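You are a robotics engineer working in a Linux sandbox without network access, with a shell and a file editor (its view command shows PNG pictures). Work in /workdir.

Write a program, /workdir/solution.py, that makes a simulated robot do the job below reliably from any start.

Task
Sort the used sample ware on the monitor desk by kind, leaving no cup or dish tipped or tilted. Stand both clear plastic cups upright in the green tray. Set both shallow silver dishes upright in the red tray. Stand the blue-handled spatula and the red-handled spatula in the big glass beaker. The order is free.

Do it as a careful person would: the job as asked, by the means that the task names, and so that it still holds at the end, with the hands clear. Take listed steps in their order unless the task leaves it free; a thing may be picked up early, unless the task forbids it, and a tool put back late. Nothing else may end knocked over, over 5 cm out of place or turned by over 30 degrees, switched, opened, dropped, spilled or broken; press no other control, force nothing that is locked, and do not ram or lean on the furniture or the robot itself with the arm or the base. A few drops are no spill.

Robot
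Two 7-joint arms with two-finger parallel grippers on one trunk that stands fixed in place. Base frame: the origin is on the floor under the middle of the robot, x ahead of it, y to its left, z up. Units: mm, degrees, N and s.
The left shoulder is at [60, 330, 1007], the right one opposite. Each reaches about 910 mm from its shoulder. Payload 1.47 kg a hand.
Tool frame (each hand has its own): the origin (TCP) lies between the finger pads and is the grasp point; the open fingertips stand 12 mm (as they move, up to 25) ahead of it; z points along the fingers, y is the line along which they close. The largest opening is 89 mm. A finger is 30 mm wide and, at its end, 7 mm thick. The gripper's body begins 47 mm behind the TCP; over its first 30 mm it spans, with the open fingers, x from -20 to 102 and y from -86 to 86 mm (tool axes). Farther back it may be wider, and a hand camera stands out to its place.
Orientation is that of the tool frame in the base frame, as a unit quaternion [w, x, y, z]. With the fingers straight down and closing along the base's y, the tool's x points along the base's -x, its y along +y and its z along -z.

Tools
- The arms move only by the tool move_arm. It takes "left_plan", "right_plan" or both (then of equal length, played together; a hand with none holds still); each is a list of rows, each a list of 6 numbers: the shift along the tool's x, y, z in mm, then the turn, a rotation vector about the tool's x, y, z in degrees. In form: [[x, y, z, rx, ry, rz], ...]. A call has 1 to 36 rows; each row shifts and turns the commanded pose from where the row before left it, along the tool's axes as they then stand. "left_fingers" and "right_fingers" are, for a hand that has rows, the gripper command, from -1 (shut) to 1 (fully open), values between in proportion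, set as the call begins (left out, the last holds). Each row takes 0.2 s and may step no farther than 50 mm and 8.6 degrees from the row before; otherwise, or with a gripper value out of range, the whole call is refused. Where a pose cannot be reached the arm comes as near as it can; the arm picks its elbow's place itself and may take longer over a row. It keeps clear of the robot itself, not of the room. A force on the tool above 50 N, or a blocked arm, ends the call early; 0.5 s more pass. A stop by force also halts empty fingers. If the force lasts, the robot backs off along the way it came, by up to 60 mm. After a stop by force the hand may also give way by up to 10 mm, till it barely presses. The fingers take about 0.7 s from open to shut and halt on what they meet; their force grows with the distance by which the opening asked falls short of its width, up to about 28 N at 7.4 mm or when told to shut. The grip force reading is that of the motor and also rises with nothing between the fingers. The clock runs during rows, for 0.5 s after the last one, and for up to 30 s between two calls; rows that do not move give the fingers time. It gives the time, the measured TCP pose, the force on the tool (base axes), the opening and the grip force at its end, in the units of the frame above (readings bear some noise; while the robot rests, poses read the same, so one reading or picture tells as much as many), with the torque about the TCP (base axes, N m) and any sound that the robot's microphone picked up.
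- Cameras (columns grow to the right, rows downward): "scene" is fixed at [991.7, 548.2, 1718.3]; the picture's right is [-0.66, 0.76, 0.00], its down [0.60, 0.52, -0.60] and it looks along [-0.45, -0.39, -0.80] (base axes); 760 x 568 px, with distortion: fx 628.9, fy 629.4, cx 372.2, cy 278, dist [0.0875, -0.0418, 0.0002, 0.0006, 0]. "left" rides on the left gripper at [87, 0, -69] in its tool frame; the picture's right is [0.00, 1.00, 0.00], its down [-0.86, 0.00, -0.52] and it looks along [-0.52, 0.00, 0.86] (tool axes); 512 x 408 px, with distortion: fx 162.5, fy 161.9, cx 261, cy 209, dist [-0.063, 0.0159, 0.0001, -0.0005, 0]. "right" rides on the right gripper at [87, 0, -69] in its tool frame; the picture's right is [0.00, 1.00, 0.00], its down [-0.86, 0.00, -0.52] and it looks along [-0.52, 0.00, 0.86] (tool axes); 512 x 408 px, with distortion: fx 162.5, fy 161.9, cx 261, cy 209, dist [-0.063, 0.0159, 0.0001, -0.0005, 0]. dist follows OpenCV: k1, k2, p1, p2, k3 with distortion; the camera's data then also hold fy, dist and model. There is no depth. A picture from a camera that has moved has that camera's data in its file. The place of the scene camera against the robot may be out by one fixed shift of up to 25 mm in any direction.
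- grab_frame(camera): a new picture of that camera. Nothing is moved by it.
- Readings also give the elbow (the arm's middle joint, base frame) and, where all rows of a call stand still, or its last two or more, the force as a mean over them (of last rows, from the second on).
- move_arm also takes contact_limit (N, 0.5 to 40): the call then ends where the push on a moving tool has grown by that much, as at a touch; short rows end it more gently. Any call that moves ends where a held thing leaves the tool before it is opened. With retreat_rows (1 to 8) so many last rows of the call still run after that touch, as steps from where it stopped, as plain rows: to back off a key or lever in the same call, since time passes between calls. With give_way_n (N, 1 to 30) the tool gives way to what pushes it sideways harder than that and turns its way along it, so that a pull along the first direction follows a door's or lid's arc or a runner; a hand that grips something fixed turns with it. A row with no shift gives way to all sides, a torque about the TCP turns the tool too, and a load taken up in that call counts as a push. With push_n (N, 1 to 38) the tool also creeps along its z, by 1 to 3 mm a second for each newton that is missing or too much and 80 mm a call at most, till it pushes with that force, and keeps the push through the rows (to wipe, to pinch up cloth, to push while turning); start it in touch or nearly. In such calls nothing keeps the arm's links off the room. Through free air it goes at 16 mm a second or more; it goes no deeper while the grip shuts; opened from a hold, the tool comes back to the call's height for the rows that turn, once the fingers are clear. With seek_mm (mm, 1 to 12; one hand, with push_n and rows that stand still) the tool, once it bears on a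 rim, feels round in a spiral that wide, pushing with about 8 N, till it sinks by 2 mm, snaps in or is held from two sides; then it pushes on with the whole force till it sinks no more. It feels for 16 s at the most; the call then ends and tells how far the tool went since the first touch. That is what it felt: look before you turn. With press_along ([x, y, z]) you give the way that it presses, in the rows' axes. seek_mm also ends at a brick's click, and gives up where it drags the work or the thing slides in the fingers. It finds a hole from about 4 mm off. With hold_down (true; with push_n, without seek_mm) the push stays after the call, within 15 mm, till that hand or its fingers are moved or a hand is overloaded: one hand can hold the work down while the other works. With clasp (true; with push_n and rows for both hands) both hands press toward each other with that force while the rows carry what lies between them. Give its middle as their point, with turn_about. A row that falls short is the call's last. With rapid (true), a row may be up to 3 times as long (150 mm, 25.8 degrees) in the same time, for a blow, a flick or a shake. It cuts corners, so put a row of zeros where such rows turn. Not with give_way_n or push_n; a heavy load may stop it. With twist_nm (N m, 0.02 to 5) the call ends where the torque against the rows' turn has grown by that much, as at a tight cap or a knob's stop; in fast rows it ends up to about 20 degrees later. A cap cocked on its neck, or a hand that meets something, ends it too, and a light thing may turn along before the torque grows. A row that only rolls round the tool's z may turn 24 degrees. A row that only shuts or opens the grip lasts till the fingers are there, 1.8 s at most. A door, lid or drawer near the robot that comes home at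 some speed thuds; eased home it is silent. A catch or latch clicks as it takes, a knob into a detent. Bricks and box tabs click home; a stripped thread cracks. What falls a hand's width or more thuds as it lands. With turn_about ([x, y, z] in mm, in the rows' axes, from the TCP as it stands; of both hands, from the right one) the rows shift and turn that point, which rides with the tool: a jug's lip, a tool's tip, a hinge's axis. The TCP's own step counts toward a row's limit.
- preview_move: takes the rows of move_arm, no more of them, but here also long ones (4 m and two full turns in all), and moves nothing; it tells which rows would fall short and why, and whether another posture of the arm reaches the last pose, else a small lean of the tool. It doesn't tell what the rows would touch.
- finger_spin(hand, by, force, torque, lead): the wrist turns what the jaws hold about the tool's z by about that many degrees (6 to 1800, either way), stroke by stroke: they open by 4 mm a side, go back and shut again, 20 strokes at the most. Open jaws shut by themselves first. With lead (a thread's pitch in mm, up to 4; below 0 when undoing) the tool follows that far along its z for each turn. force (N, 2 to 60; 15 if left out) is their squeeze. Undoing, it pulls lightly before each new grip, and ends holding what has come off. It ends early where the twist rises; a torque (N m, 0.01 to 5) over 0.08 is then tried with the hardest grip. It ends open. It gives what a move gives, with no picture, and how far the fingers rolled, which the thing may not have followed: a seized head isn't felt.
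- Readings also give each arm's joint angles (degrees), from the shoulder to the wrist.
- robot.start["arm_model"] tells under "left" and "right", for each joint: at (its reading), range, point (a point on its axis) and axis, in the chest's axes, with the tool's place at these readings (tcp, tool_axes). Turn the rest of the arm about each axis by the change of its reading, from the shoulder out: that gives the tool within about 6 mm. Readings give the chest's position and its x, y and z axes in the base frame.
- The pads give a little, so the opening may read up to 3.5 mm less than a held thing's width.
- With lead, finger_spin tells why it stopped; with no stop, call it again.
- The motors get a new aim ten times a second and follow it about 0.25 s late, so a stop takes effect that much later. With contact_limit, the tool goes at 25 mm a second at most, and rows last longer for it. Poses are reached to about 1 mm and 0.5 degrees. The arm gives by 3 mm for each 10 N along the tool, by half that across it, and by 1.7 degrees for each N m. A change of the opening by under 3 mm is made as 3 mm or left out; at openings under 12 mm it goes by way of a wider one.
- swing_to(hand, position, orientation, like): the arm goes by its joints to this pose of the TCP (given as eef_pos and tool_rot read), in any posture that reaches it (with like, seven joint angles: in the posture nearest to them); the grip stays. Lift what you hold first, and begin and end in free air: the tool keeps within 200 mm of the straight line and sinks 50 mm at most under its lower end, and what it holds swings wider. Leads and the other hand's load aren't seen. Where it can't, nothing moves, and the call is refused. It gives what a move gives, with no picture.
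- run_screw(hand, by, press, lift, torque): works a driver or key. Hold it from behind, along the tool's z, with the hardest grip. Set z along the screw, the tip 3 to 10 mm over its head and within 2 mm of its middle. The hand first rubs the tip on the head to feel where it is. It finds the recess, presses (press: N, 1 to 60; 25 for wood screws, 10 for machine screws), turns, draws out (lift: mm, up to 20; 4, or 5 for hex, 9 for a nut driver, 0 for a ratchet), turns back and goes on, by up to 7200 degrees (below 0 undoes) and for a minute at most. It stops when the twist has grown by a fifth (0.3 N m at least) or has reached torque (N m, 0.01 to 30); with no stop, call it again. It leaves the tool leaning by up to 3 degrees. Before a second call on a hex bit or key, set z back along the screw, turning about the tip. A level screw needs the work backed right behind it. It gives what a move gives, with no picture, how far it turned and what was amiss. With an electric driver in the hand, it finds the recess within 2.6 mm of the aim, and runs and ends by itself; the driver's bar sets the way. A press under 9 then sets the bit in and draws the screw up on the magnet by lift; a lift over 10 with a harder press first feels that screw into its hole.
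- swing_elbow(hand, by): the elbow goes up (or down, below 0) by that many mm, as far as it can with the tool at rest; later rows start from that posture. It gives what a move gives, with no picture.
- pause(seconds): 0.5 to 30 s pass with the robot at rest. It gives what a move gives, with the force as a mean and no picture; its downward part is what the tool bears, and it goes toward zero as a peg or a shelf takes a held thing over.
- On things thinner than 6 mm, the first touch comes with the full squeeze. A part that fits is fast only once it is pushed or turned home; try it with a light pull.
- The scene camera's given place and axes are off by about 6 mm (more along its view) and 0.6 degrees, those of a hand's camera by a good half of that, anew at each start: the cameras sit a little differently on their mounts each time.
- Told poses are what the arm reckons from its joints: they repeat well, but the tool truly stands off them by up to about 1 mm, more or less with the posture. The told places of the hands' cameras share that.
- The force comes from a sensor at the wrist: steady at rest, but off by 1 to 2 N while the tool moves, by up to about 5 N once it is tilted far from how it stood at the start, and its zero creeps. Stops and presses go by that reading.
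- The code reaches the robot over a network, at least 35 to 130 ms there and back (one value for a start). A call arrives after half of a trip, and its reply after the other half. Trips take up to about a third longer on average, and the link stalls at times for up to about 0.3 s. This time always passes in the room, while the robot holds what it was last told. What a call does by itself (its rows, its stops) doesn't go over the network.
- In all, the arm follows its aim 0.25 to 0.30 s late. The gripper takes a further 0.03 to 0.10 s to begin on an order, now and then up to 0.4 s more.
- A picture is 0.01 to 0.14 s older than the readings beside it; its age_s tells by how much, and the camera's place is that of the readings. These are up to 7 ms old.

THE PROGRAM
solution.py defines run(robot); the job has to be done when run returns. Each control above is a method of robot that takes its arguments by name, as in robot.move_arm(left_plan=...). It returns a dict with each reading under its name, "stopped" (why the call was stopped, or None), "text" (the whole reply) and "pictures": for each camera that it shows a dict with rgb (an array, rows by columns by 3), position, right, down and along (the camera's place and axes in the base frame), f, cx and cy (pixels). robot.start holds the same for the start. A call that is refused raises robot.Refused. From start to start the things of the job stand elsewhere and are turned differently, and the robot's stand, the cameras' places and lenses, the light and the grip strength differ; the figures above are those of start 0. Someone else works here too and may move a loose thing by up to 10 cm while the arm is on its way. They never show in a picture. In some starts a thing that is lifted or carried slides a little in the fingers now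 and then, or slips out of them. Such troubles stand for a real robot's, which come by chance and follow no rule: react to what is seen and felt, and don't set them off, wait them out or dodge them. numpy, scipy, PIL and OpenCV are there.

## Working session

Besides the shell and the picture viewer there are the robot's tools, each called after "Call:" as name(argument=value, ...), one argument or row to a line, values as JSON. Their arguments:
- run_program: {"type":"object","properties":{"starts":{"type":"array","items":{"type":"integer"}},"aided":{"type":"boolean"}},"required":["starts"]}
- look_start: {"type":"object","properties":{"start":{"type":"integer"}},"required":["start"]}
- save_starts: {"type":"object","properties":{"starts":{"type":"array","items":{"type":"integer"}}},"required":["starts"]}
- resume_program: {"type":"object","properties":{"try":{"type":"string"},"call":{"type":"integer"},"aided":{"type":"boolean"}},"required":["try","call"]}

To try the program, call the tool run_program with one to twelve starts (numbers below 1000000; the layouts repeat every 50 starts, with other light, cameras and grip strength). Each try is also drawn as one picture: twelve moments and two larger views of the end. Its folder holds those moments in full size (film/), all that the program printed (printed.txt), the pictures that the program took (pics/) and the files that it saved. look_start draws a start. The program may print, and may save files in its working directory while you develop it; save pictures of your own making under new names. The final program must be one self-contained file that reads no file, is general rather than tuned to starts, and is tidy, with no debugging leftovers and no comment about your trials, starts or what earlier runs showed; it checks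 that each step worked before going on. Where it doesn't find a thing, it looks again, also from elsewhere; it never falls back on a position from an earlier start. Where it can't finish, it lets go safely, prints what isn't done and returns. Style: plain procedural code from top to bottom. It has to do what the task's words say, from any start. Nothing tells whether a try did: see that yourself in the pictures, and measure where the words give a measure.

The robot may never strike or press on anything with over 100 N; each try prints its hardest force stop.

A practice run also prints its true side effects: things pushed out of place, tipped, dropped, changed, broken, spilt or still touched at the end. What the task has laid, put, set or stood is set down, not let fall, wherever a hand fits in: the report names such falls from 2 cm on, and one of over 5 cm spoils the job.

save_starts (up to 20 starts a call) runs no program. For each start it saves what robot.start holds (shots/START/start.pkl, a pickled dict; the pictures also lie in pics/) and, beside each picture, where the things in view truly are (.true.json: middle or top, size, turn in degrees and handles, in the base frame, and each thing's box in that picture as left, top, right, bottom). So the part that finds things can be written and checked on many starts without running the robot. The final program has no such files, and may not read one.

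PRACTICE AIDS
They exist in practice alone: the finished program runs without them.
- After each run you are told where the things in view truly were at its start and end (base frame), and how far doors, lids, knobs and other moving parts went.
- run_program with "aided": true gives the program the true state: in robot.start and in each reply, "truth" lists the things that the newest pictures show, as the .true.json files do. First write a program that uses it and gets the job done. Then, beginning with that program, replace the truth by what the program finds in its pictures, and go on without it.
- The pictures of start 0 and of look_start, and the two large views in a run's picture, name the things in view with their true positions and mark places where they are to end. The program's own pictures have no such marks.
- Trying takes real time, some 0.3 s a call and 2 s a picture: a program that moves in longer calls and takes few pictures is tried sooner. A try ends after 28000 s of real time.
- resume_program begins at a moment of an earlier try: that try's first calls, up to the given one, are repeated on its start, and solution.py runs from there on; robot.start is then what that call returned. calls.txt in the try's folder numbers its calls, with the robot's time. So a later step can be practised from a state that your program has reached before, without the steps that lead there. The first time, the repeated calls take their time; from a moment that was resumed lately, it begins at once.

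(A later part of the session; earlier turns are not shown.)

```bash
cd /workdir/dev; cat src/p2_vision.py
```

```text
# ---------------------------------------------------------------- matching models to pictures

def pixels(view, points):
    """Picture columns and rows of points, and the points in the camera's frame."""
    seen = (points - view.camera[:3, 3]).astype(np.float32) @ view.camera[:3, :3].astype(np.float32)
    depth = np.maximum(seen[..., 2], 1)
    x, y = seen[..., 0] / depth, seen[..., 1] / depth
    square = np.minimum(x * x + y * y, 9)
    bend = 1 + square * (view.k1 + square * view.k2)
    return x * bend * view.fx + view.cx, y * bend * view.fy + view.cy, seen


def edge_field(rgb):
    """Edges as doubled directions, scaled so that faint ones count nearly as much as strong ones."""
    grey = np.log(cv2.GaussianBlur(rgb @ np.float32([0.3, 0.5, 0.2]), (0, 0), 0.8) + 25)
    tint = np.log(cv2.GaussianBlur(rgb, (0, 0), 1.2) + 25)
    field, energy = 0, 0
    for layer in (grey, 0.6 * (tint[..., 0] - tint[..., 1]), 0.4 * (tint[..., 2] - tint[..., 1])):
        slope = cv2.Scharr(layer, cv2.CV_32F, 1, 0) + 1j * cv2.Scharr(layer, cv2.CV_32F, 0, 1)
        field, energy = field + slope * slope, energy + np.abs(slope) ** 2
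    grain = np.median(energy[grey > np.percentile(grey, 65)])
    field = field / (0.5 * energy + cv2.GaussianBlur(energy, (0, 0), 2.0) + 5 * grain + 1e-3)
    return np.dstack([field.real, field.imag]).astype(np.float32)


def colour_maps(rgb):
    """How surely each pixel is red, green or blue. The gripper's grey body gives the white point."""
    white = np.median(rgb[355:400, 200:320], axis=(0, 1)) + 5
    balanced = cv2.GaussianBlur(rgb, (0, 0), 0.8) * (white.mean() / white)
    maps = {}
    for i, (name, (low, high)) in enumerate(COLOURS.items()):
        lead = (balanced[..., i] - np.delete(balanced, i, 2).max(2)) / (balanced.max(2) + 25)
        maps[name] = np.clip((lead - low) / (high - low), 0, 1).astype(np.float32)
    return maps


def blot_out(view, points):
    """Mark the part of the picture that these points span as hidden."""
    columns, rows, _ = pixels(view, points)
    hull = cv2.convexHull(np.c_[columns, rows].clip(-2000, 2000).round().astype(np.int32))
    cv2.fillConvexPoly(view.open, hull, 0)
    cv2.polylines(view.open, [hull], True, 0, 5)


def take_view(cell, hand):
    """A picture from the hand's camera, prepared for matching."""
    picture = cell.robot.grab_frame(camera=hand)["pictures"][hand]
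    rgb = picture["rgb"].astype(np.float32)
    told = shift(picture["position"])
    told[:3, :3] = np.transpose([picture["right"], picture["down"], picture["along"]])
    view = SimpleNamespace(hand=hand, told=told, camera=told @ cell.mounts[hand], colours=colour_maps(rgb),
                           fx=float(picture["f"]), fy=float(picture["fy"]), cx=float(picture["cx"]),
                           cy=float(picture["cy"]), k1=float(picture["dist"][0]), k2=float(picture["dist"][1]))
    view.open = 1 - cv2.erode(np.float32(rgb.min(2) > 243), np.ones((7, 7)))
    view.open[:2] = view.open[BODY_ROW:] = view.open[:, :2] = view.open[:, -2:] = 0
    spheres = hand_spheres(cell.reading[hand + "_finger_gap"])
    for x, y, z, radius in spheres[spheres[:, 3] < 10]:
        corners = [x, y, z] + radius * grid([-1, 1], [-1, 1], [-1, 1])
        blot_out(view, carried(tool_pose(cell, hand), np.r_[corners, corners + [0, np.sign(y) * 4, -14]]))
    fine = edge_field(rgb)
    view.edges = {"fine": fine, "coarse": 1.6 * cv2.GaussianBlur(fine, (0, 0), 1.8)}
    return view


def line_points(ends):
    """Points and directions along straight lines, given by their two ends."""
    ends = np.array(ends, float)
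    share = (np.arange(8)[:, None] + 0.5) / 8
    points = ends[:, :1] + share * (ends[:, 1:] - ends[:, :1])
    return points.reshape(-1, 3), np.repeat(ends[:, 1] - ends[:, 0], 8, 0)


def outline(kind, eyes):
    """Points, directions and weights of the edges that a thing shows to eyes given in its frame."""
    if kind == "room":
        return *line_points(LANDMARKS), np.ones((len(eyes), 8 * len(LANDMARKS)))
    if kind == "tray":
        corners = np.array([[1, 1], [1, -1], [-1, -1], [-1, 1], [1, 1]]) * TRAY_HALF
        points, directions = line_points([[(*a, z), (*b, z)] for z in (TRAY_HEIGHT, 1)
                                          for a, b in zip(corners, corners[1:])])
        outward = np.cross(Z, directions)
        facing = eyes @ outward.T > (points * outward).sum(1)
        return points, directions, np.where(points[:, 2] > 1, np.where(facing, 0.3, 1), facing)
    parts = []
    bearing = np.arctan2(eyes[:, 1:2], eyes[:, :1])
    for (z0, z1, r0, r1), (top_near, top_far, foot_near, foot_far, flank) in zip(CONES[kind], EDGES[kind]):
        slope = (r1 - r0) / (z1 - z0)
        front = np.arccos(np.clip((r0 + slope * (eyes[:, 2:] - z0)) / norm(eyes[:, :2] + 1e-6, axis=1)[:, None], -1, 1))
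        ring = np.linspace(-np.pi, np.pi, 2 * int(3 + r1 / 3), endpoint=False)
        for z, radius, near, far in ((z1, r1, top_near, top_far), (z0, r0, foot_near, foot_far)):
            if near + far > 0:
                x, y = np.cos(bearing + ring), np.sin(bearing + ring)
                parts.append((radius * x, radius * y, z, -y, x, 0, np.where(np.abs(ring) < front, near, far)))
        if flank > 0:
            share = np.tile(np.arange(0.5, 7) / 7, 2)
            angle = bearing + front * np.repeat([1, -1], 7)
            x, y, radius = np.cos(angle), np.sin(angle), r0 + share * (r1 - r0)
            parts.append((radius * x, radius * y, z0 + share * (z1 - z0), slope * x, slope * y, 1,
                          flank * np.sin(front)))
    table = np.concatenate([np.stack(np.broadcast_arrays(*part), -1) for part in parts], 1)
    return table[..., :3], table[..., 3:6], table[..., 6]


def paint_points(kind):
    """Points that bear a thing's colour, and points just beside it that do not."""
    if kind == "tray":
        rim = line_points([[(-90, y, 20), (90, y, 20)] for y in (-62, 62)]
                          + [[(x, -60, 20), (x, 60, 20)] for x in (-92, 92)])[0]
        return rim, rim * [1.4, 1.6, 0]
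    handle = grid([0], [0], np.linspace(90, 145, 6))
    return handle, np.r_[handle[1::2] + 17 * Y, handle[1::2] - 17 * Y, [[0, 0, 72], [0, 0, 165]]]


def lookup(image, columns, rows):
    """Values of an image between its pixels; zero outside it."""
    return cv2.remap(image, columns, rows, cv2.INTER_LINEAR)


def evidence(view, thing, poses, level):
    """For each pose: how well the visible part of the thing fits the picture, and its share."""
    eyes = ((view.camera[:3, 3] - poses[:, None, :3, 3]) @ poses[:, :3, :3])[:, 0]
    points, directions, weights = outline(thing.kind, eyes)
    columns, rows, seen = pixels(view, carried(poses, points))
    along_edge = directions @ (np.swapaxes(poses[:, :3, :3], 1, 2) @ view.camera[:3, :3])
    slant = along_edge[..., :2] * seen[..., 2:] - seen[..., :2] * along_edge[..., 2:]
    x, y, field = slant[..., 0], slant[..., 1], lookup(view.edges[level], columns, rows)
    agreement = (field[..., 0] * (y * y - x * x) - field[..., 1] * 2 * x * y) / (x * x + y * y + 1e-6)
    visible = weights * lookup(view.open, columns, rows)
    fit = (agreement * visible).sum(1) / (visible.sum(1) + 1e-6)
    share = visible.sum(1) / weights.sum(1)
    if thing.colour:
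        means = []
        for points in paint_points(thing.kind):
            columns, rows, _ = pixels(view, carried(poses, points))
            visible = lookup(view.open, columns, rows)
            means.append((lookup(view.colours[thing.colour], columns, rows) * visible).sum(1) / (visible.sum(1) + 0.5))
        fit = 0.7 * fit + 0.7 * (means[0] - means[1]) - 0.35
    return fit, share


def middle(thing, poses):
    """Where the middle of the thing lies in these poses."""
    height = CONES[thing.kind][-1][1] if thing.kind in CONES else 0
    return poses[..., :3, 3] + poses[..., :3, 2] * height / 2


def score(views, thing, poses, level="fine"):
    """How well each pose fits the views together. Near views count most; unseen poses score nothing."""
    total, weight = np.zeros(len(poses)), np.full(len(poses), 0.12)
    centres = middle(thing, poses)
    for view in views:
        seen = (centres - view.camera[:3, 3]) @ view.camera[:3, :3]
        reach = norm(seen, axis=1)
        within = np.flatnonzero((reach < 650) & (seen[:, 2] > 0.25 * reach) | (thing.kind == "room"))
        for first in range(0, len(within), 4000):
            some = within[first:first + 4000]
            fit, share = evidence(view, thing, poses[some], level)
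            trust = share ** 2 * (1 if thing.kind == "room" else np.minimum(1, (330 / reach[some]) ** 2))
            total[some] += trust * fit
            weight[some] += trust
    return total / weight


def polish(rate, pose, pivot, freedoms, sizes, reluctance=0.0):
    """Climb to the best-rated pose near this one, by shifts (X, Y, Z) and turns about the pivot frame."""
    steps = np.stack(np.meshgrid(*[[0, -1, 1]] * len(freedoms)), -1).reshape(-1, len(freedoms))
    best = np.zeros(len(freedoms))
    for size in sizes:
        for _ in range(3):
            amounts = best + size * steps
            change = amounts @ freedoms
            poses = pivot @ shift(change[:, :3]) @ turn(change[:, 3:], 1.0) @ inv(pivot) @ pose
            ratings = rate(poses)
            choice = np.argmax(ratings - reluctance * norm(amounts, axis=1))
            best = amounts[choice]
            if choice == 0:
                break
    return poses[choice], ratings[choice]


def refit(views, thing, pose, sizes=(2, 1, 0.4), level="fine"):
    """Polish the pose of a thing that rests on the desk, in a tray or in the beaker."""
    freedoms = np.eye(6)[[0, 1]]
    if thing.kind == "spatula" and lean_of(pose) < 60:
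        freedoms = np.eye(6)[[0, 1, 3, 4]]
    elif thing.kind == "tray" or lean_of(pose) > 60:
        freedoms = np.eye(6)[[0, 1, 5]] * [1, 1, 1, 1, 1, 0.7]
    return polish(lambda poses: score(views, thing, poses, level), pose, shift(middle(thing, pose)),
                  freedoms, sizes, 0.002)


def floor_at(cell, points):
    """Height of the desk, or of a tray's floor, under the points."""
    floor = np.full(len(points), DESK)
    for tray in cell.things:
        if tray.kind == "tray" and tray.pose is not None:
            floor[(np.abs(carried(inv(tray.pose), points)[:, :2]) < TRAY_HALF).all(1)] += FLOOR["tray"]
    return floor


def stances(thing):
    """The ways in which a thing may rest over the origin, the likeliest first."""
    if thing.kind == "tray":
        return [turn(Z, np.arange(0, 180, 10))]
    if thing.kind == "spatula":
        return [turn(Z, np.arange(0, 360, 10)) @ along(Z, 6) @ turn(Y, 90) @ along(Z, -117)]
    _, height, r0, r1 = CONES[thing.kind][0]
    tipped = along(Z, (r0 + r1) / 2) @ turn(Y, 90 - np.degrees((r1 - r0) / height)) @ along(Z, -height / 2)
    return [np.eye(4)[None]] + [turn(Z, np.arange(0, 360, 10)) @ tipped] * ("cup" in thing.kind)


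def candidates(cell, views, thing, low, high):
    """Arrays of poses in which the thing might be, within a rectangle of the desk."""
    nearest = min(view.camera[2, 3] for view in views) - DESK
    step = np.clip(nearest / 45, 3.5, 6) * (2 if thing.kind == "tray" else 1)
    spots = grid(np.arange(low[0], high[0], step), np.arange(low[1], high[1], step), [DESK])
    if thing.kind != "tray":
        spots[:, 2] = floor_at(cell, spots)
    for other in cell.things:
        if other is not thing and other.pose is not None and other.kind not in ("tray", "spatula"):
            spots = spots[norm((spots - middle(other, other.pose))[:, :2], axis=1) > 15 + CONES[other.kind][0][2]]
    if thing.colour:
        painted = 0
        for view in views:
            columns, rows, _ = pixels(view, (spots + 6 * Z)[:, None])
            spread = cv2.dilate(view.colours[thing.colour], np.ones((51, 51) if thing.kind == "tray" else (3, 3)))
            painted = painted + lookup(spread, columns, rows)[:, 0]
        spots = spots[painted > 0.5]
    if thing.kind == "spatula" and thing.home.pose is not None:
        leaning = turn(Z, np.arange(0, 360, 8))[:, None, None] @ along(X, [-28, -14, 0, 14])[:, None]
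        yield (thing.home.pose @ along(Z, FLOOR["beaker"]) @ leaning @ turn(Y, np.arange(8, 40, 5))).reshape(-1, 4, 4)
    for stance in stances(thing):
        yield (shift(spots)[:, None] @ stance).reshape(-1, 4, 4)


def search(cell, views, thing, low, high, level="fine"):
    """The best pose of the thing within a rectangle of the desk, and its score."""
    found = [(None, 0.0)]
    for poses in candidates(cell, views, thing, low, high):
        if len(poses) == 0 or found[0][1] > SURE:
            continue
        ratings = score(views, thing, poses, "coarse")
        places = np.c_[middle(thing, poses), 25 * poses[:, :3, 2]]
        for i in best_apart(places, ratings - 0.5 * ratings.max(), 15, 5):
            pose, rating = refit(views, thing, poses[i], (3, 1.5), "coarse")
            found.append(refit(views, thing, pose) if level == "fine" else (pose, rating))
        found.sort(key=lambda match: -match[1])
    return found[0]


def calibrate(cell, views):
    """Correct each camera's place on its hand, and the things' poses, till the views agree."""
    known = [thing for thing in cell.things if thing.pose is not None]
    for level, size in (("coarse", 2), ("coarse", 1), ("fine", 1), ("fine", 0.5), ("fine", 0.5)):
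        for hand in SIDE:
            own = [view for view in views if view.hand == hand]

            def rate(mounts):
                return sum((score([view], thing, view.camera @ inv(view.told @ mounts) @ thing.pose, level)
                            for view in own for thing in known), np.zeros(len(mounts)))

            cell.mounts[hand] = polish(rate, cell.mounts[hand], np.eye(4), np.eye(6)[:3], (size, size / 2))[0]
            for view in own:
                view.camera = view.told @ cell.mounts[hand]
        for thing in known:
            thing.pose = refit(views, thing, thing.pose, (size, size / 2), level)[0]


def find_room(cell, views):
    """Find how the desk and its furniture are shifted against the robot."""
    room = SimpleNamespace(kind="room", colour=None)
    poses = shift(grid(np.arange(-120, 121, 4), np.arange(-200, 201, 4), [0]))
    cell.room = poses[score(views, room, poses, "coarse").argmax(), :3, 3]


def find_things(cell, views, level):
    """Confirm each thing where it was last seen, or else search the whole desk for it."""
    for thing in cell.things:
        if thing.pose is not None:
            thing.pose, rating = refit(views, thing, thing.pose)
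            thing.pose = thing.pose if rating > SEEN else None
    for thing in cell.things:
        if thing.pose is None:
            pose, rating = search(cell, views, thing, cell.room + WORK_AREA[0], cell.room + WORK_AREA[1], level)
            thing.pose = pose if rating > SEEN else None
        thing.views, thing.in_doubt = [], thing.pose is None


def track(cell, view, thing):
    """Update a thing from a new view: refine its pose, follow it if it was moved, or doubt it."""
    centre = middle(thing, thing.pose)
    if evidence(view, thing, thing.pose[None], "fine")[1] < 0.5 or norm(centre - view.camera[:3, 3]) > 420:
        return
    pose, rating = refit([view], thing, thing.pose)
    if rating < SURE:
        moved, better = search(cell, [view], thing, centre - 125, centre + 125)
        if better > max(SEEN, rating + 0.1):
            pose, rating = moved, better
    thing.in_doubt = rating < GONE or thing.in_doubt and rating < SEEN
    if rating > SEEN:
        thing.views = [view] + (thing.views[:2] if apart(pose, thing.pose) < 5 else [])
        thing.pose = refit(thing.views, thing, pose, (0.8, 0.4))[0]


def track_held(view, thing, tool):
    """Update how the held thing sits between the fingers."""
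    freedoms = np.eye(6)[[0, 2, 4, 3] if thing.kind == "dish" else [0, 2, 4]]
    thing.pose = polish(lambda poses: score([view], thing, poses), tool @ inv(thing.grasp),
                        tool @ along(Z, 15), freedoms, (4, 2, 1), 0.012)[0]
    thing.grasp = inv(thing.pose) @ tool
    blot_out(view, carried(thing.pose, skin_points(thing.kind)))
```

```bash
cd /workdir/dev; cat src/p3_plan.py
```

```text
# ---------------------------------------------------------------- room for the hand and what it holds

def fingertip(gap):
    """How far the fingertips stand ahead of the TCP."""
    return 25 - 13 * ((gap - 15) / 74) ** 2


def hand_spheres(gap):
    """The hand as spheres (x, y, z, radius) in the tool frame."""
    half, tip = gap / 2, fingertip(gap)
    side = [(x, half + radius, tip - back, radius)
            for back, radius in ((3.5, 3.5), (14, 5.5), (27, 7), (42, 8))
            for x in (radius - 15, 0, 15 - radius)]
    side += [(0, half + 16, tip - 62, 17), (0, 46 + half / 2, -70, 19), (0, 26, -74, 29), (0, 16, -112, 41)]
    middle = [(0, 0, -160, 52), (0, 0, -220, 56), (0, 0, -275, 56), (-36, 0, -100, 25), (85, 0, -85, 27), (55, 0, -108, 25)]
    return np.array(side + [(x, -y, z, radius) for x, y, z, radius in side] + middle)


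def skin_points(kind):
    """Points on the surface of a round thing."""
    rings = []
    for z0, z1, r0, r1 in CONES[kind]:
        angles = np.linspace(0, 2 * np.pi, 3 + int(r1 / 3), endpoint=False)
        for share in np.linspace(0, 1, 2 + int((z1 - z0) / 25)):
            radius = r0 + share * (r1 - r0)
            rings += [(radius * np.cos(a), radius * np.sin(a), z0 + share * (z1 - z0)) for a in angles]
    return np.array(rings)


def beyond(*excess):
    """Distance from a solid, given how far a point lies outside it along each of its directions."""
    return np.sqrt(sum(np.maximum(e, 0) ** 2 for e in excess)) + np.minimum(np.maximum.reduce(excess), 0)


def distance_to(thing, points):
    """Distance of points from a thing. Trays and the beaker count as walls, the rest as solids."""
    x, y, z = (inv(thing.pose)[:3, :3] @ (points.reshape(-1, 3) - thing.pose[:3, 3]).T).astype(np.float32)
    if thing.kind == "tray":
        wall = np.abs(np.maximum(np.abs(x) - TRAY_HALF[0], np.abs(y) - TRAY_HALF[1])) - 1.5
        return beyond(wall, z - TRAY_HEIGHT).reshape(points.shape[:-1])
    distances = []
    for z0, z1, r0, r1 in CONES[thing.kind]:
        wall = np.sqrt(x * x + y * y) - r0 - (r1 - r0) * np.clip((z - z0) / (z1 - z0), 0, 1)
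        wall = np.abs(wall + 1) - 1 if thing.kind == "beaker" else wall - 1
        distances.append(beyond(wall, np.maximum(z0 - z, z - z1)))
    return np.minimum.reduce(distances).reshape(points.shape[:-1])


def free_space(cell, points, ignored):
    """Distance of points from the furniture and from all things but the ignored one."""
    room = np.moveaxis(points - cell.room, -1, 0).astype(np.float32)
    distances = [beyond(*[np.maximum(a - p, p - b) for p, a, b in zip(room, low.tolist(), high.tolist())])
                 for low, high in FURNITURE]
    distances += [distance_to(thing, points) for thing in cell.things
                  if thing is not ignored and thing.pose is not None]
    return np.minimum.reduce(distances)


def clearance(cell, hand, joints, gap, ignored):
    """Least free space round the arm and its hand."""
    tools, points, axes = forward(cell.arms[hand], joints)
    spheres = hand_spheres(gap)
    forearm = points[:, 4:5] + axes[:, 4:5] * SIDE[hand] * np.array([[0], [70], [140], [210], [280]])
    wrist = points[:, 5:6] + axes[:, 5:6] * np.array([[-65], [65]])
    centres = np.concatenate([carried(tools, spheres[:, :3]), forearm, wrist, points[:, 3:4]], 1)
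    radii = np.r_[spheres[:, 3], np.full(8, 62)]
    over_desk = (centres[..., 2] - radii - DESK)[:, radii > 10].min(1)
    return np.minimum((free_space(cell, centres, ignored) - radii).min(1), over_desk)


def penalty(margin, scale):
    """A cost that grows as a margin shrinks and is infinite where none is left."""
    return np.where(margin > 0, np.exp(-np.abs(margin) / scale), np.inf)


def follow(cell, hand, joints, paths, gap, thing, grasp=None):
    """Joint angles at the end of each path of tool poses, and its cost. With a grasp, the thing is held."""
    arm = cell.arms[hand]
    costs = []
    for tools in np.swapaxes(paths, 0, 1):
        joints, miss = solve(arm, tools, joints, 4)
        play = np.minimum(joints - arm.limits[0], arm.limits[1] - joints).min(1)
        play = np.minimum.reduce([play, joints[:, 3] - 30, 150 - joints[:, 5]])
        cost = np.where(miss < 2, 4 * penalty(play - 6, 12), np.inf)
        cost += 8 * penalty(clearance(cell, hand, joints, gap, thing) - 0.5, 10)
        if grasp is not None:
            skin = carried(tools @ inv(grasp), skin_points(thing.kind))
            cost += 4 * penalty(free_space(cell, skin, thing).min(1), 10)
        costs.append(cost)
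    return joints, np.max(costs, 0) + np.mean(costs, 0)


# ---------------------------------------------------------------- choosing grasps, places and routes

def grasps(thing):
    """Tool poses in the thing's frame, as one array for each manner of holding it."""
    spins = turn(Z, np.arange(0, 360, 15))
    height = CONES[thing.kind][-1][1]
    if thing.kind == "dish":
        pinch = shift([0, 40, 6.5]) @ turn(X, -20) @ DOWN @ along(Z, -24.5)
        return [spins @ pinch, spins @ pinch @ turn(Z, 180)]
    if lean_of(thing.pose) < 60:
        return [spins @ facing_down([0, 0, height - 12], 0, tilt) for tilt in (10, 25, 40)]
    axis, foot = thing.pose[:3, 2], thing.pose[:3, 3]
    heading = np.degrees(np.arctan2(axis[1], axis[0]))
    manners = []
    for about, slant in ((180, 30), (180, 45), (0, -20), (180, 15), (0, 0), (180, 0), (0, 20), (180, -20)):
        tips = foot + axis * (height - 28)
        tips[2] = floor_under(thing) + 2 + 15 * np.sin(np.radians(abs(slant)))
        tool = facing_down(tips, heading + about, slant) @ along(Z, -fingertip(GAPS[thing.kind][2]))
        manners.append((inv(thing.pose) @ tool)[None])
    return manners


def floor_under(thing):
    """Height of the surface that a thing rests on."""
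    return carried(thing.pose, skin_points(thing.kind))[:, 2].min().clip(DESK)


def home_spots(cell, thing):
    """Spots in the thing's tray or beaker that leave room for its fellow."""
    home = thing.home
    if home.kind == "beaker":
        return carried(home.pose, grid([-8, 0, 8], [-8, 0, 8], [FLOOR["beaker"]]))
    radius = CONES[thing.kind][-1][3] + 1
    local = grid(np.arange(-70, 71), np.arange(-40, 41), [FLOOR["tray"]])
    spots = carried(home.pose, local)
    margin = free_space(cell, spots + 14 * Z, thing) - radius
    if not any(other.home is home and other is not thing and is_home(other) for other in cell.things):
        margin = np.minimum(margin, 2 * (norm(local[:, :2], axis=1) - radius))
    return spots[best_apart(spots, margin - max(1.0, 0.4 * margin.max()), 25, 6)]


def desk_spots(cell, thing):
    """Free spots on the desk that both arms reach."""
    spots = grid(cell.room[0] + DESK_EDGE + np.arange(80, 250, 10), np.arange(-150, 151, 10), [DESK])
    margin = np.minimum(free_space(cell, spots + 10 * Z, thing), 110) - 55
    return spots[best_apart(spots, margin - 0.15 * np.abs(spots[:, 1] - 50 * np.sign(thing.home.pose[1, 3])), 50, 6)]


def plan_carry(cell, hand, joints, thing, grasp, to_home):
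    """Cheapest way to take the held thing home or to a free spot: cost, route and set-down pose."""
    arm = cell.arms[hand]
    spots = home_spots(cell, thing) if to_home else desk_spots(cell, thing)
    if len(spots) == 0:
        return None
    start = forward(arm, joints[None])[0][0] @ inv(grasp)
    foot, lean, entry = start[:3, 3], 0.0, DESK
    if thing.kind == "spatula":
        lean, entry = (SPATULA_LEAN, DESK + 115) if to_home else (90.0, DESK)
        spots = spots + (0 if to_home else 6) * Z
    hinge = np.cross(Z, start[:3, 2]) + 1e-6 * X

    def attitude(spin, share):
        righted = turn(hinge / norm(hinge), share * (lean - lean_of(start)))
        return turn(Z, share * spin) @ righted @ shift(-foot) @ start

    spin = np.tile(np.arange(-270, 271, 15.0), len(spots))
    rank = np.repeat(np.arange(len(spots)), len(spin) // len(spots))
    goals = spots[rank] - attitude(spin, 1.0)[:, :3, 2] * [1, 1, 0] * (45 if to_home else 75)
    ends = shift(goals) @ attitude(spin, 1.0) @ grasp
    rise = along(Z, np.linspace(0, max(entry - DESK, CARRY_HEIGHTS[0]), 6))
    down = posture(arm, ends)
    cost = follow(cell, hand, down, rise @ ends[:, None], GAPS[thing.kind][3], thing, grasp)[1]
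    cost += follow(cell, hand, down, withdrawal(ends), GAPS[thing.kind][4], thing)[1]
    wrist_turn = down[:, 6] - joints[6] + joints[0] - down[:, 0]
    cost += np.abs(spin) / 120 + np.where(np.abs(wrist_turn - arm.side * spin) < 150, 0, np.inf)
    cost += rank * (0.15 if thing.kind != "spatula" else 0)
    best = [i for i in np.argsort(cost)[:8] if np.isfinite(cost[i])]
    if not best:
        return None

    ways = np.array([(i, height, bow) for i in best for height in CARRY_HEIGHTS
                     for bow in (0, -60, 60, -130, 130)])
    index, height, bow = ways[:, 0].astype(int), ways[:, 1:2], ways[:, 2:]
    share = np.r_[0, np.linspace(0, 1, 15)]
    line = (goals[index] - foot)[:, None] * [1, 1, 0]
    across = np.cross(Z, line) / (norm(line, axis=2, keepdims=True) + 30)
    feet = foot + share[:, None] * line + (bow * np.sin(np.pi * share))[..., None] * across
    climb = np.clip((1 - share) * norm(line, axis=2) - 70, 0, None)
    feet[..., 2] = np.maximum(DESK + height, entry - climb)
    feet[:, 0, 2] = (feet[:, 1, 2] + foot[2]) / 2
    routes = shift(feet) @ attitude(spin[index, None], share) @ grasp
    lifted = solve(arm, routes[:, 0], np.tile(joints, (len(routes), 1)), 4)[0]
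    paths = np.concatenate([routes[:, 1:], ends[index, None]], 1)
    total = cost[index] + follow(cell, hand, lifted, paths, GAPS[thing.kind][3], thing, grasp)[1]
    off_desk = np.clip(cell.room[0] + DESK_EDGE + 60 - feet[..., 0], 0, None).mean(1)
    total += height[:, 0] / 20 + np.abs(bow[:, 0]) / 200 + off_desk / 5
    way = total.argmin()
    if not np.isfinite(total[way]):
        return None
    return SimpleNamespace(cost=total[way], route=routes[way, 1:], end=ends[index[way]],
                           spot=spots[rank[index[way]]])


def withdrawal(tools):
    """Paths that back away along the fingers."""
    return tools[:, None] @ along(Z, [0, -15, -35, -70, -HOVER])


def plan_pick(cell, thing, to_home):
    """Cheapest hand and grasp from which the thing can also be carried on."""
    plans = []
    for hand, arm in cell.arms.items():
        for order, manner in enumerate(grasps(thing)):
            tools = thing.pose @ manner
            joints = posture(arm, tools)
            hover, cost = follow(cell, hand, joints, withdrawal(tools), GAPS[thing.kind][0], thing)
            cost += np.abs(joints[:, 6]) / 120 + 0.3 * order + thing.tries * cell.random.random(len(cost))
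            for i in np.argsort(cost)[:2]:
                carry = np.isfinite(cost[i]) and plan_carry(cell, hand, joints[i], thing, manner[i], to_home)
                if carry:
                    plans.append(SimpleNamespace(cost=cost[i] + carry.cost, hand=hand, grasp=manner[i],
                                                 hover=hover[i], to_home=to_home))
    return min(plans, key=lambda plan: plan.cost, default=None)


def is_home(thing):
    """Whether the thing, as last seen, stands where and as it should."""
    if thing.pose is None or thing.home.pose is None:
        return False
    x, y, z = (inv(thing.home.pose) @ thing.pose)[:3, 3]
    if thing.kind == "spatula":
        return np.hypot(x, y) < CONES["beaker"][0][3] and lean_of(thing.pose) < 50
    inside = (np.abs([x, y]) < TRAY_HALF - CONES[thing.kind][0][2]).all()
    return inside and z < FLOOR["tray"] + 4 and lean_of(thing.pose) < 4
```

```bash
cd /workdir/dev; cat src/p4_act.py; cat src/truthlook.py src/hooks.py; cat vt.py
```

```text
# ---------------------------------------------------------------- moving

def tool_pose(cell, hand):
    """The hand's measured pose."""
    pose = shift(cell.reading[hand + "_eef_pos"])
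    pose[:3, :3] = Rotation.from_quat(np.roll(cell.reading[hand + "_tool_rot"], -1)).as_matrix()
    return pose


def joints_of(cell, hand):
    """The arm's measured joint angles."""
    return np.array(cell.reading[hand + "_joint angles"], float)


def apart(pose, other):
    """How far two poses differ, with a degree counted as a millimetre."""
    return norm((pose - other)[:3] * [40, 40, 40, 1])


def move(cell, hand, poses, step=22.0, **options):
    """Go in straight lines through the poses. True if the hand arrived without being stopped."""
    rows, here = [], tool_pose(cell, hand)
    for pose in poses:
        change = inv(here) @ pose
        spin = Rotation.from_matrix(change[:3, :3]).as_rotvec(degrees=True)
        count = int(max(norm(change[:3, 3]) / step, norm(spin) / 7)) + 1
        for back in turn(spin, -np.arange(count) / count):
            rows.append((np.r_[back[:3, :3] @ change[:3, 3], spin] / count).tolist())
        here = pose
    for first in range(0, len(rows), 36):
        cell.reading = cell.robot.move_arm(**{hand + "_plan": rows[first:first + 36]}, **options)
        if cell.reading["stopped"]:
            return False
    return apart(tool_pose(cell, hand), here) < 5


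def grip(cell, hand, gap):
    """Ask for a finger gap and wait for the fingers."""
    cell.reading = cell.robot.move_arm(**{hand + "_plan": [[0.0] * 6] * 3, hand + "_fingers": gap / 44.5 - 1})


def holds(cell, hand, thing):
    """Whether the fingers stand as they do on this thing."""
    return GAPS[thing.kind][2] < cell.reading[hand + "_finger_gap"] < GAPS[thing.kind][3]


def back_off(cell, hand, distance=HOVER):
    """Draw the hand back along its fingers."""
    move(cell, hand, [tool_pose(cell, hand) @ along(Z, -distance)])


def travel(cell, hand, goal):
    """Swing the empty hand to a posture, by the first way that leaves enough room."""
    arm, start = cell.arms[hand], joints_of(cell, hand)
    gap = cell.reading[hand + "_finger_gap"]
    if np.abs(goal - start).max() < 3:
        return True
    ways = [[goal]]
    for lift in (10, 20, 35):
        raised = lift * (np.arange(7) == 1)
        ways += [[start - raised, goal - raised, goal], [start - raised, arm.rest, goal - raised, goal]]
    rooms = []
    for way in ways:
        path = np.concatenate([np.linspace(a, b, 16) for a, b in zip([start] + way, way)])
        room = clearance(cell, hand, path, gap, None)
        rooms.append(min(room.min() - min(room[0], room[-1], 50) + 3, 0))
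    if max(rooms) < -35:
        return False
    way = ways[int(np.argmax(rooms))]
    for a, b in zip([start] + way, way):
        for joints in np.linspace(a, b, 2 + int(np.abs(b - a)[:6].max() / 45))[1:]:
            tool = forward(arm, joints[None])[0][0]
            try:
                cell.reading = cell.robot.swing_to(
                    hand=hand, position=tool[:3, 3].tolist(), like=joints.tolist(),
                    orientation=np.roll(Rotation.from_matrix(tool[:3, :3]).as_quat(), 1).tolist())
            except cell.robot.Refused:
                return False
            if cell.reading["stopped"]:
                return False
    return True


def bring(cell, hand, goal):
    """Swing one hand to a posture, with the other arm out of the way."""
    other = "right" if hand == "left" else "left"
    return travel(cell, other, cell.arms[other].rest) and travel(cell, hand, goal)


# ---------------------------------------------------------------- taking and putting

def take(cell, thing, plan):
    """Come in on the thing, correcting the aim by sight, and close the fingers on it."""
    hand, planned = plan.hand, thing.pose
    opening, squeeze = GAPS[thing.kind][:2]
    if not bring(cell, hand, plan.hover):
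        return False
    grip(cell, hand, opening)
    for back in (HOVER, 45):
        arrived = move(cell, hand, [thing.pose @ plan.grasp @ along(Z, -back)])
        look(cell, hand, thing)
        if not arrived or thing.pose is None or apart(thing.pose, planned) > 15:
            back_off(cell, hand, HOVER - back)
            return False
    tool = thing.pose @ plan.grasp
    move(cell, hand, [tool @ along(Z, -42)])
    move(cell, hand, [tool], step=5, contact_limit=4)
    if apart(tool_pose(cell, hand), tool) < 4:
        grip(cell, hand, squeeze)
        if holds(cell, hand, thing):
            thing.grasp = inv(thing.pose) @ tool_pose(cell, hand)
            return True
        grip(cell, hand, opening)
    back_off(cell, hand)
    return False


def carry(cell, hand, thing, to_home):
    """Take the held thing over its place, looking on the way. Gives its set-down pose, or None."""
    plan = plan_carry(cell, hand, joints_of(cell, hand), thing, thing.grasp, to_home)
    if plan is None:
        return None
    end = plan.end @ inv(thing.grasp)
    others = [(other, other.pose) for other in cell.things if other is not thing and other.pose is not None]
    grasp = thing.grasp
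    far = norm((plan.route - plan.route[-1])[:, :3, 3], axis=1) > 110
    for leg in (plan.route[far], plan.route[~far]):
        if len(leg) == 0:
            continue
        if not move(cell, hand, leg) or not holds(cell, hand, thing):
            return None
        look(cell, hand, thing.home if to_home else None, thing)
        if apart(grasp, thing.grasp) > 12 or any(
                other.pose is None or apart(other.pose, pose) > 12 for other, pose in others):
            return None
    if to_home:
        spots = home_spots(cell, thing)
        offsets = spots - plan.spot
        if len(spots) == 0 or norm(offsets, axis=1).min() > 15:
            return None
        end = shift(offsets[norm(offsets, axis=1).argmin()]) @ end
    return end


def set_down(cell, hand, thing, end):
    """Lower the held thing till it touches. True if it touched where the floor should be."""
    tool = end @ thing.grasp
    above = along(Z, tool_pose(cell, hand)[2, 3] - tool[2, 3]) @ tool
    if not move(cell, hand, [above]):
        return False
    for _ in range(2):
        move(cell, hand, [along(Z, -6) @ tool], step=4, contact_limit=2.5)
        if tool_pose(cell, hand)[2, 3] - tool[2, 3] < 7:
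            return True
    move(cell, hand, [above])
    return False


def put(cell, hand, thing, to_home):
    """Lift the thing, carry it to its place and let go of it there."""
    move(cell, hand, [along(Z, CARRY_HEIGHTS[0]) @ tool_pose(cell, hand)])
    for attempt in range(7):
        if not holds(cell, hand, thing):
            break
        look(cell, hand, None, thing)
        end = carry(cell, hand, thing, to_home and attempt < 4 and thing.home.pose is not None)
        if end is not None and set_down(cell, hand, thing, end):
            break
    else:
        move(cell, hand, [along(Z, -200) @ tool_pose(cell, hand)], step=4, contact_limit=3)
    thing.pose = tool_pose(cell, hand) @ inv(thing.grasp)
    thing.grasp = None
    grip(cell, hand, GAPS[thing.kind][4])
    back_off(cell, hand)
    look(cell, hand, thing)


def transfer(cell, thing):
    """One attempt to bring a thing home, or to where the other arm can. False if there is no way."""
    plan = plan_pick(cell, thing, True) or plan_pick(cell, thing, False)
    if plan is None:
        return False
    if take(cell, thing, plan):
        put(cell, plan.hand, thing, plan.to_home)
    return True


def run(robot):
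    cell = SimpleNamespace(robot=robot, reading=robot.start, room=np.zeros(3), things=[],
                           arms={hand: read_arm(robot.start, hand) for hand in SIDE},
                           mounts={hand: np.eye(4) for hand in SIDE}, random=np.random.default_rng(1))
    for arm in cell.arms.values():
        arm.rest = posture(arm, facing_down([340, 520 * arm.side, 1150], 0, 0)[None])[0]
    for name, kind, colour, home in THINGS:
        home = next((thing for thing in cell.things if thing.name == home), None)
        cell.things.append(SimpleNamespace(name=name, kind=kind, colour=colour, home=home,
                                           pose=None, grasp=None, views=[], tries=0))
    ware = [thing for thing in cell.things if thing.home is not None]

    survey(cell)
    for _ in range(6):
        for thing in ware:
            for _ in range(3):
                if thing.pose is None or thing.home.pose is None:
                    survey(cell)
                if thing.pose is None or thing.home.pose is None or is_home(thing):
                    break
                found_way = transfer(cell, thing)
                thing.tries += 1
                if not found_way:
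                    break
        survey(cell)
        if all(is_home(thing) for thing in ware):
            break

    for hand, arm in cell.arms.items():
        travel(cell, hand, arm.rest)
    undone = [thing.name for thing in ware if not is_home(thing)]
    print("Not done: " + ", ".join(undone) if undone else "All the ware is sorted.")
def sync_truth(cell, held=None):
    P,room=poses_from_truth(_M,cell.robot.last_truth)
    if room is not None: cell.room=room
    for kind in set(t.name if t.kind=='tray' else t.kind for t in cell.things):
        L=list(P.get(kind,[]));T=[t for t in cell.things if (t.name if t.kind=='tray' else t.kind)==kind]
        pairs=sorted([(norm(t.pose[:3,3]-p[:3,3]) if t.pose is not None else 300,i,j) for i,t in enumerate(T) for j,p in enumerate(L)])
        ui=set();uj=set()
        for d,i,j in pairs:
            if i in ui or j in uj or d>301: continue
            ui.add(i);uj.add(j)
            if T[i] is not held: T[i].pose=L[j]
def look(cell, hand, target, held=None):
    cell.robot.grab_frame(camera=hand)
    if held is not None: held.pose=tool_pose(cell,hand)@inv(held.grasp)
    sync_truth(cell,held)
def survey(cell):
    for hand,s in SIDE.items():
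        for x,y,z,az,tilt in ((470,440,1020,0,25),(600,330,1000,80,0),(560,170,1000,-70,10),(480,40,1020,-20,25)):
            bring(cell,hand,posture(cell.arms[hand],facing_down([x,s*y,z],s*az,tilt)[None])[0]);look(cell,hand,None)
    for t in cell.things:
        if t.kind=='dish' and abs(t.pose[0,3]-685)<27 and t.tries==0 and not cell.room.any(): cell.room=np.r_[t.pose[:2,3]-[710,-130],0]

# ======== development hooks ========
import builtins as _b, pickle as _pk, time as _time, types as _ty, traceback as _tb, sys as _sys
_log=open('log.txt','w');_depth=[0]
np.set_printoptions(suppress=True,precision=1,linewidth=220)
def LOG(*a): _b.print(' '*_depth[0]+' '.join(str(x) for x in a),file=_log,flush=True)
_SH={'sample cup':'cup','tall sample cup':'tall','mixing beaker':'beaker','weighing dish':'dish','lab spatula':'spat','passed tray':'green','rejected tray':'red'}
class _Rob:
    def __init__(s,r): s.r=r;s.start=r.start;s.Refused=r.Refused;s.last_truth=r.start.get('truth',[]);s.pics=[];s.n=0;s.known=[];s.rep=r.start;s.tr()
    def tr(s):
        out=[]
        for t in s.last_truth:
            if t['name'] in _SH and 'centre' in t and 'size' in t:
                k=(_SH[t['name']],*t['centre'],t['yaw'],t['tilt'])
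                if not any(k[0]==o[0] and max(abs(a-b) for a,b in zip(k[1:4],o[1:4]))<1.5 and abs(k[5]-o[5])<1.5 for o in s.known): out.append('%s(%d,%d,%d y%d t%d)'%k);s.known.append(k)
        return ' '.join(out)
    def __getattr__(s,name):
        def call(**kw):
            s.n+=1
            try: rep=getattr(s.r,name)(**kw)
            except s.Refused as e: LOG('#%d'%s.n,name,'REFUSED',str(e)[:150]);raise
            if 'truth' in rep: s.last_truth=rep['truth']
            if name=='grab_frame':
                c=kw['camera'];s.pics.append(dict(cam=c,n=s.n,pic=rep['pictures'][c],truth=rep.get('truth'),rep={k:v for k,v in s.rep.items() if k not in('truth','pictures','text','arm_model')},tag=_TAG[0]));LOG('#%d'%s.n,'pic',len(s.pics)-1,c,s.tr())
            else:
                s.rep=rep;h=kw.get('hand') or ('left' if 'left_plan' in kw else 'right')
                snd=[l[:90] for l in rep['text'].split('\n') if 'sound' in l or 'heard' in l or 'short' in l]
                LOG('#%d'%s.n,'t%.0f'%rep['time_s'],name[:4],h[0],np.round(rep[h+'_eef_pos']).astype(int).tolist(),np.round(rep[h+'_joint angles']).astype(int).tolist() if name=='swing_to' or len(kw.get(h+'_plan',[]))>10 else '','gap',rep[h+'_finger_gap'],('STOP '+rep['stopped'][15:][:70]+' F%s'%rep[h+'_contact_force']) if rep['stopped'] else '',*snd,s.tr())
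            return rep
        return call
_TAG=['']
def _wrap(name,show):
    f=globals()[name]
    def g(*a,**k):
        nm=' '.join(x.name if hasattr(x,'name') else str(x) for x in a if hasattr(x,'name') or isinstance(x,(str,bool)));t0=_time.process_time()
        if name!='look' and not name.startswith('plan'): LOG('>',name,nm)
        if name=='look': _TAG[0]=nm
        _depth[0]+=1
        try: r=f(*a,**k)
        finally: _depth[0]-=1
        o=show(r,*a)
        if o is not None: LOG('<',name,nm,o,'(%.0fs)'%(_time.process_time()-t0))
        return r
    globals()[name]=g
_wrap('plan_pick',lambda r,c,t,h:'None' if r is None else f'{r.hand} cost {r.cost:.1f} z {(t.pose@r.grasp)[:3,2]*100} x {(t.pose@r.grasp)[:3,0]*100} hover {r.hover.round()}')
_wrap('take',lambda r,*a:r);_wrap('put',lambda r,c,h,t,*a:f'home={is_home(t)}');_wrap('carry',lambda r,*a:'None' if r is None else r[:3,3]);_wrap('set_down',lambda r,*a:r)
_wrap('survey',lambda r,c,*a:' '.join(f'{t.name}:{None if t.pose is None else t.pose[:3,3]}' for t in c.things)+f' room {c.room}')
_wrap('look',lambda r,*a:_look_note(*a) if '_look_note' in globals() else None)
_M=_ty.SimpleNamespace(**globals())
_run=run
def run(robot):
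    r=_Rob(robot)
    try: _run(r)
    except Exception: LOG(_tb.format_exc());raise
    finally:
        LOG('cpu %.0f'%_time.process_time());_pk.dump(dict(pics=r.pics,start={k:v for k,v in r.start.items() if k!='pictures'}),open('pics.pkl','wb'))
"offline harness for vision"
import sys,time,types,pickle,numpy as np,cv2,os
sys.path.insert(0,'/workdir/dev')
from layouts import poses_from_truth
from mont import mont
m=types.ModuleType('m');exec(compile(''.join(open(f'/workdir/dev/src/{f}.py').read() for f in('p1_head','p2_vision','p3_plan','p4_act')),'/tmp/all.py','exec'),m.__dict__)
open('/tmp/all.py','w').write(''.join(open(f'/workdir/dev/src/{f}.py').read() for f in('p1_head','p2_vision','p3_plan','p4_act')))
np.set_printoptions(suppress=True,precision=1,linewidth=200)
NS=types.SimpleNamespace
def newcell():
    cell=NS(room=np.zeros(3),things=[],mounts={h:np.eye(4) for h in m.SIDE},random=np.random.default_rng(1));by={}
    for n,k,c,h in m.THINGS:
        t=NS(name=n,kind=k,colour=c,home=by.get(h),pose=None,grasp=None,views=[],tries=0,in_doubt=False);by[n]=t;cell.things.append(t)
    return cell
def feed(cell,p):
    cell.reading=p['rep'];cell.robot=NS(grab_frame=lambda camera:{'pictures':{camera:p['pic']}})
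def view(cell,p):
    feed(cell,p);v=m.take_view(cell,p['cam']);v.rgb=p['pic']['rgb'];return v
def loadrun(d): return pickle.load(open(f'/workdir/runs/{d}/pics.pkl','rb'))['pics']
def err(t,T):
    "distance to the nearest true thing of that kind"
    if t.pose is None: return None
    P,_=poses_from_truth(m,T);L=P.get(t.name if t.kind=='tray' else t.kind,[])
    if not L: return np.nan
    d=[np.linalg.norm((m.middle(t,t.pose)-m.middle(t,p))[:2]) for p in L];return min(d)
def draw(v,items,k=2):
    im=v.rgb[:,:,::-1].astype(np.float32);im=(255*(im/255)**0.8*(0.6+0.4*v.open[...,None])).astype(np.uint8);im=cv2.resize(im,None,fx=k,fy=k,interpolation=cv2.INTER_CUBIC)
    for t,pose,col in items:
        if pose is None: continue
        P,D,W=m.outline(t.kind,m.carried(np.linalg.inv(pose),v.camera[None,:3,3]))
        u,w,_=m.pixels(v,m.carried(pose[None],P))
        for a,b,c in zip(u[0],w[0],W[0]):
            if c>0.05 and abs(a)<999 and abs(b)<999: cv2.circle(im,(int((a*k+(k-1)/2)*8),int((b*k+(k-1)/2)*8)),7,col,-1,cv2.LINE_AA,3)
    return im
```

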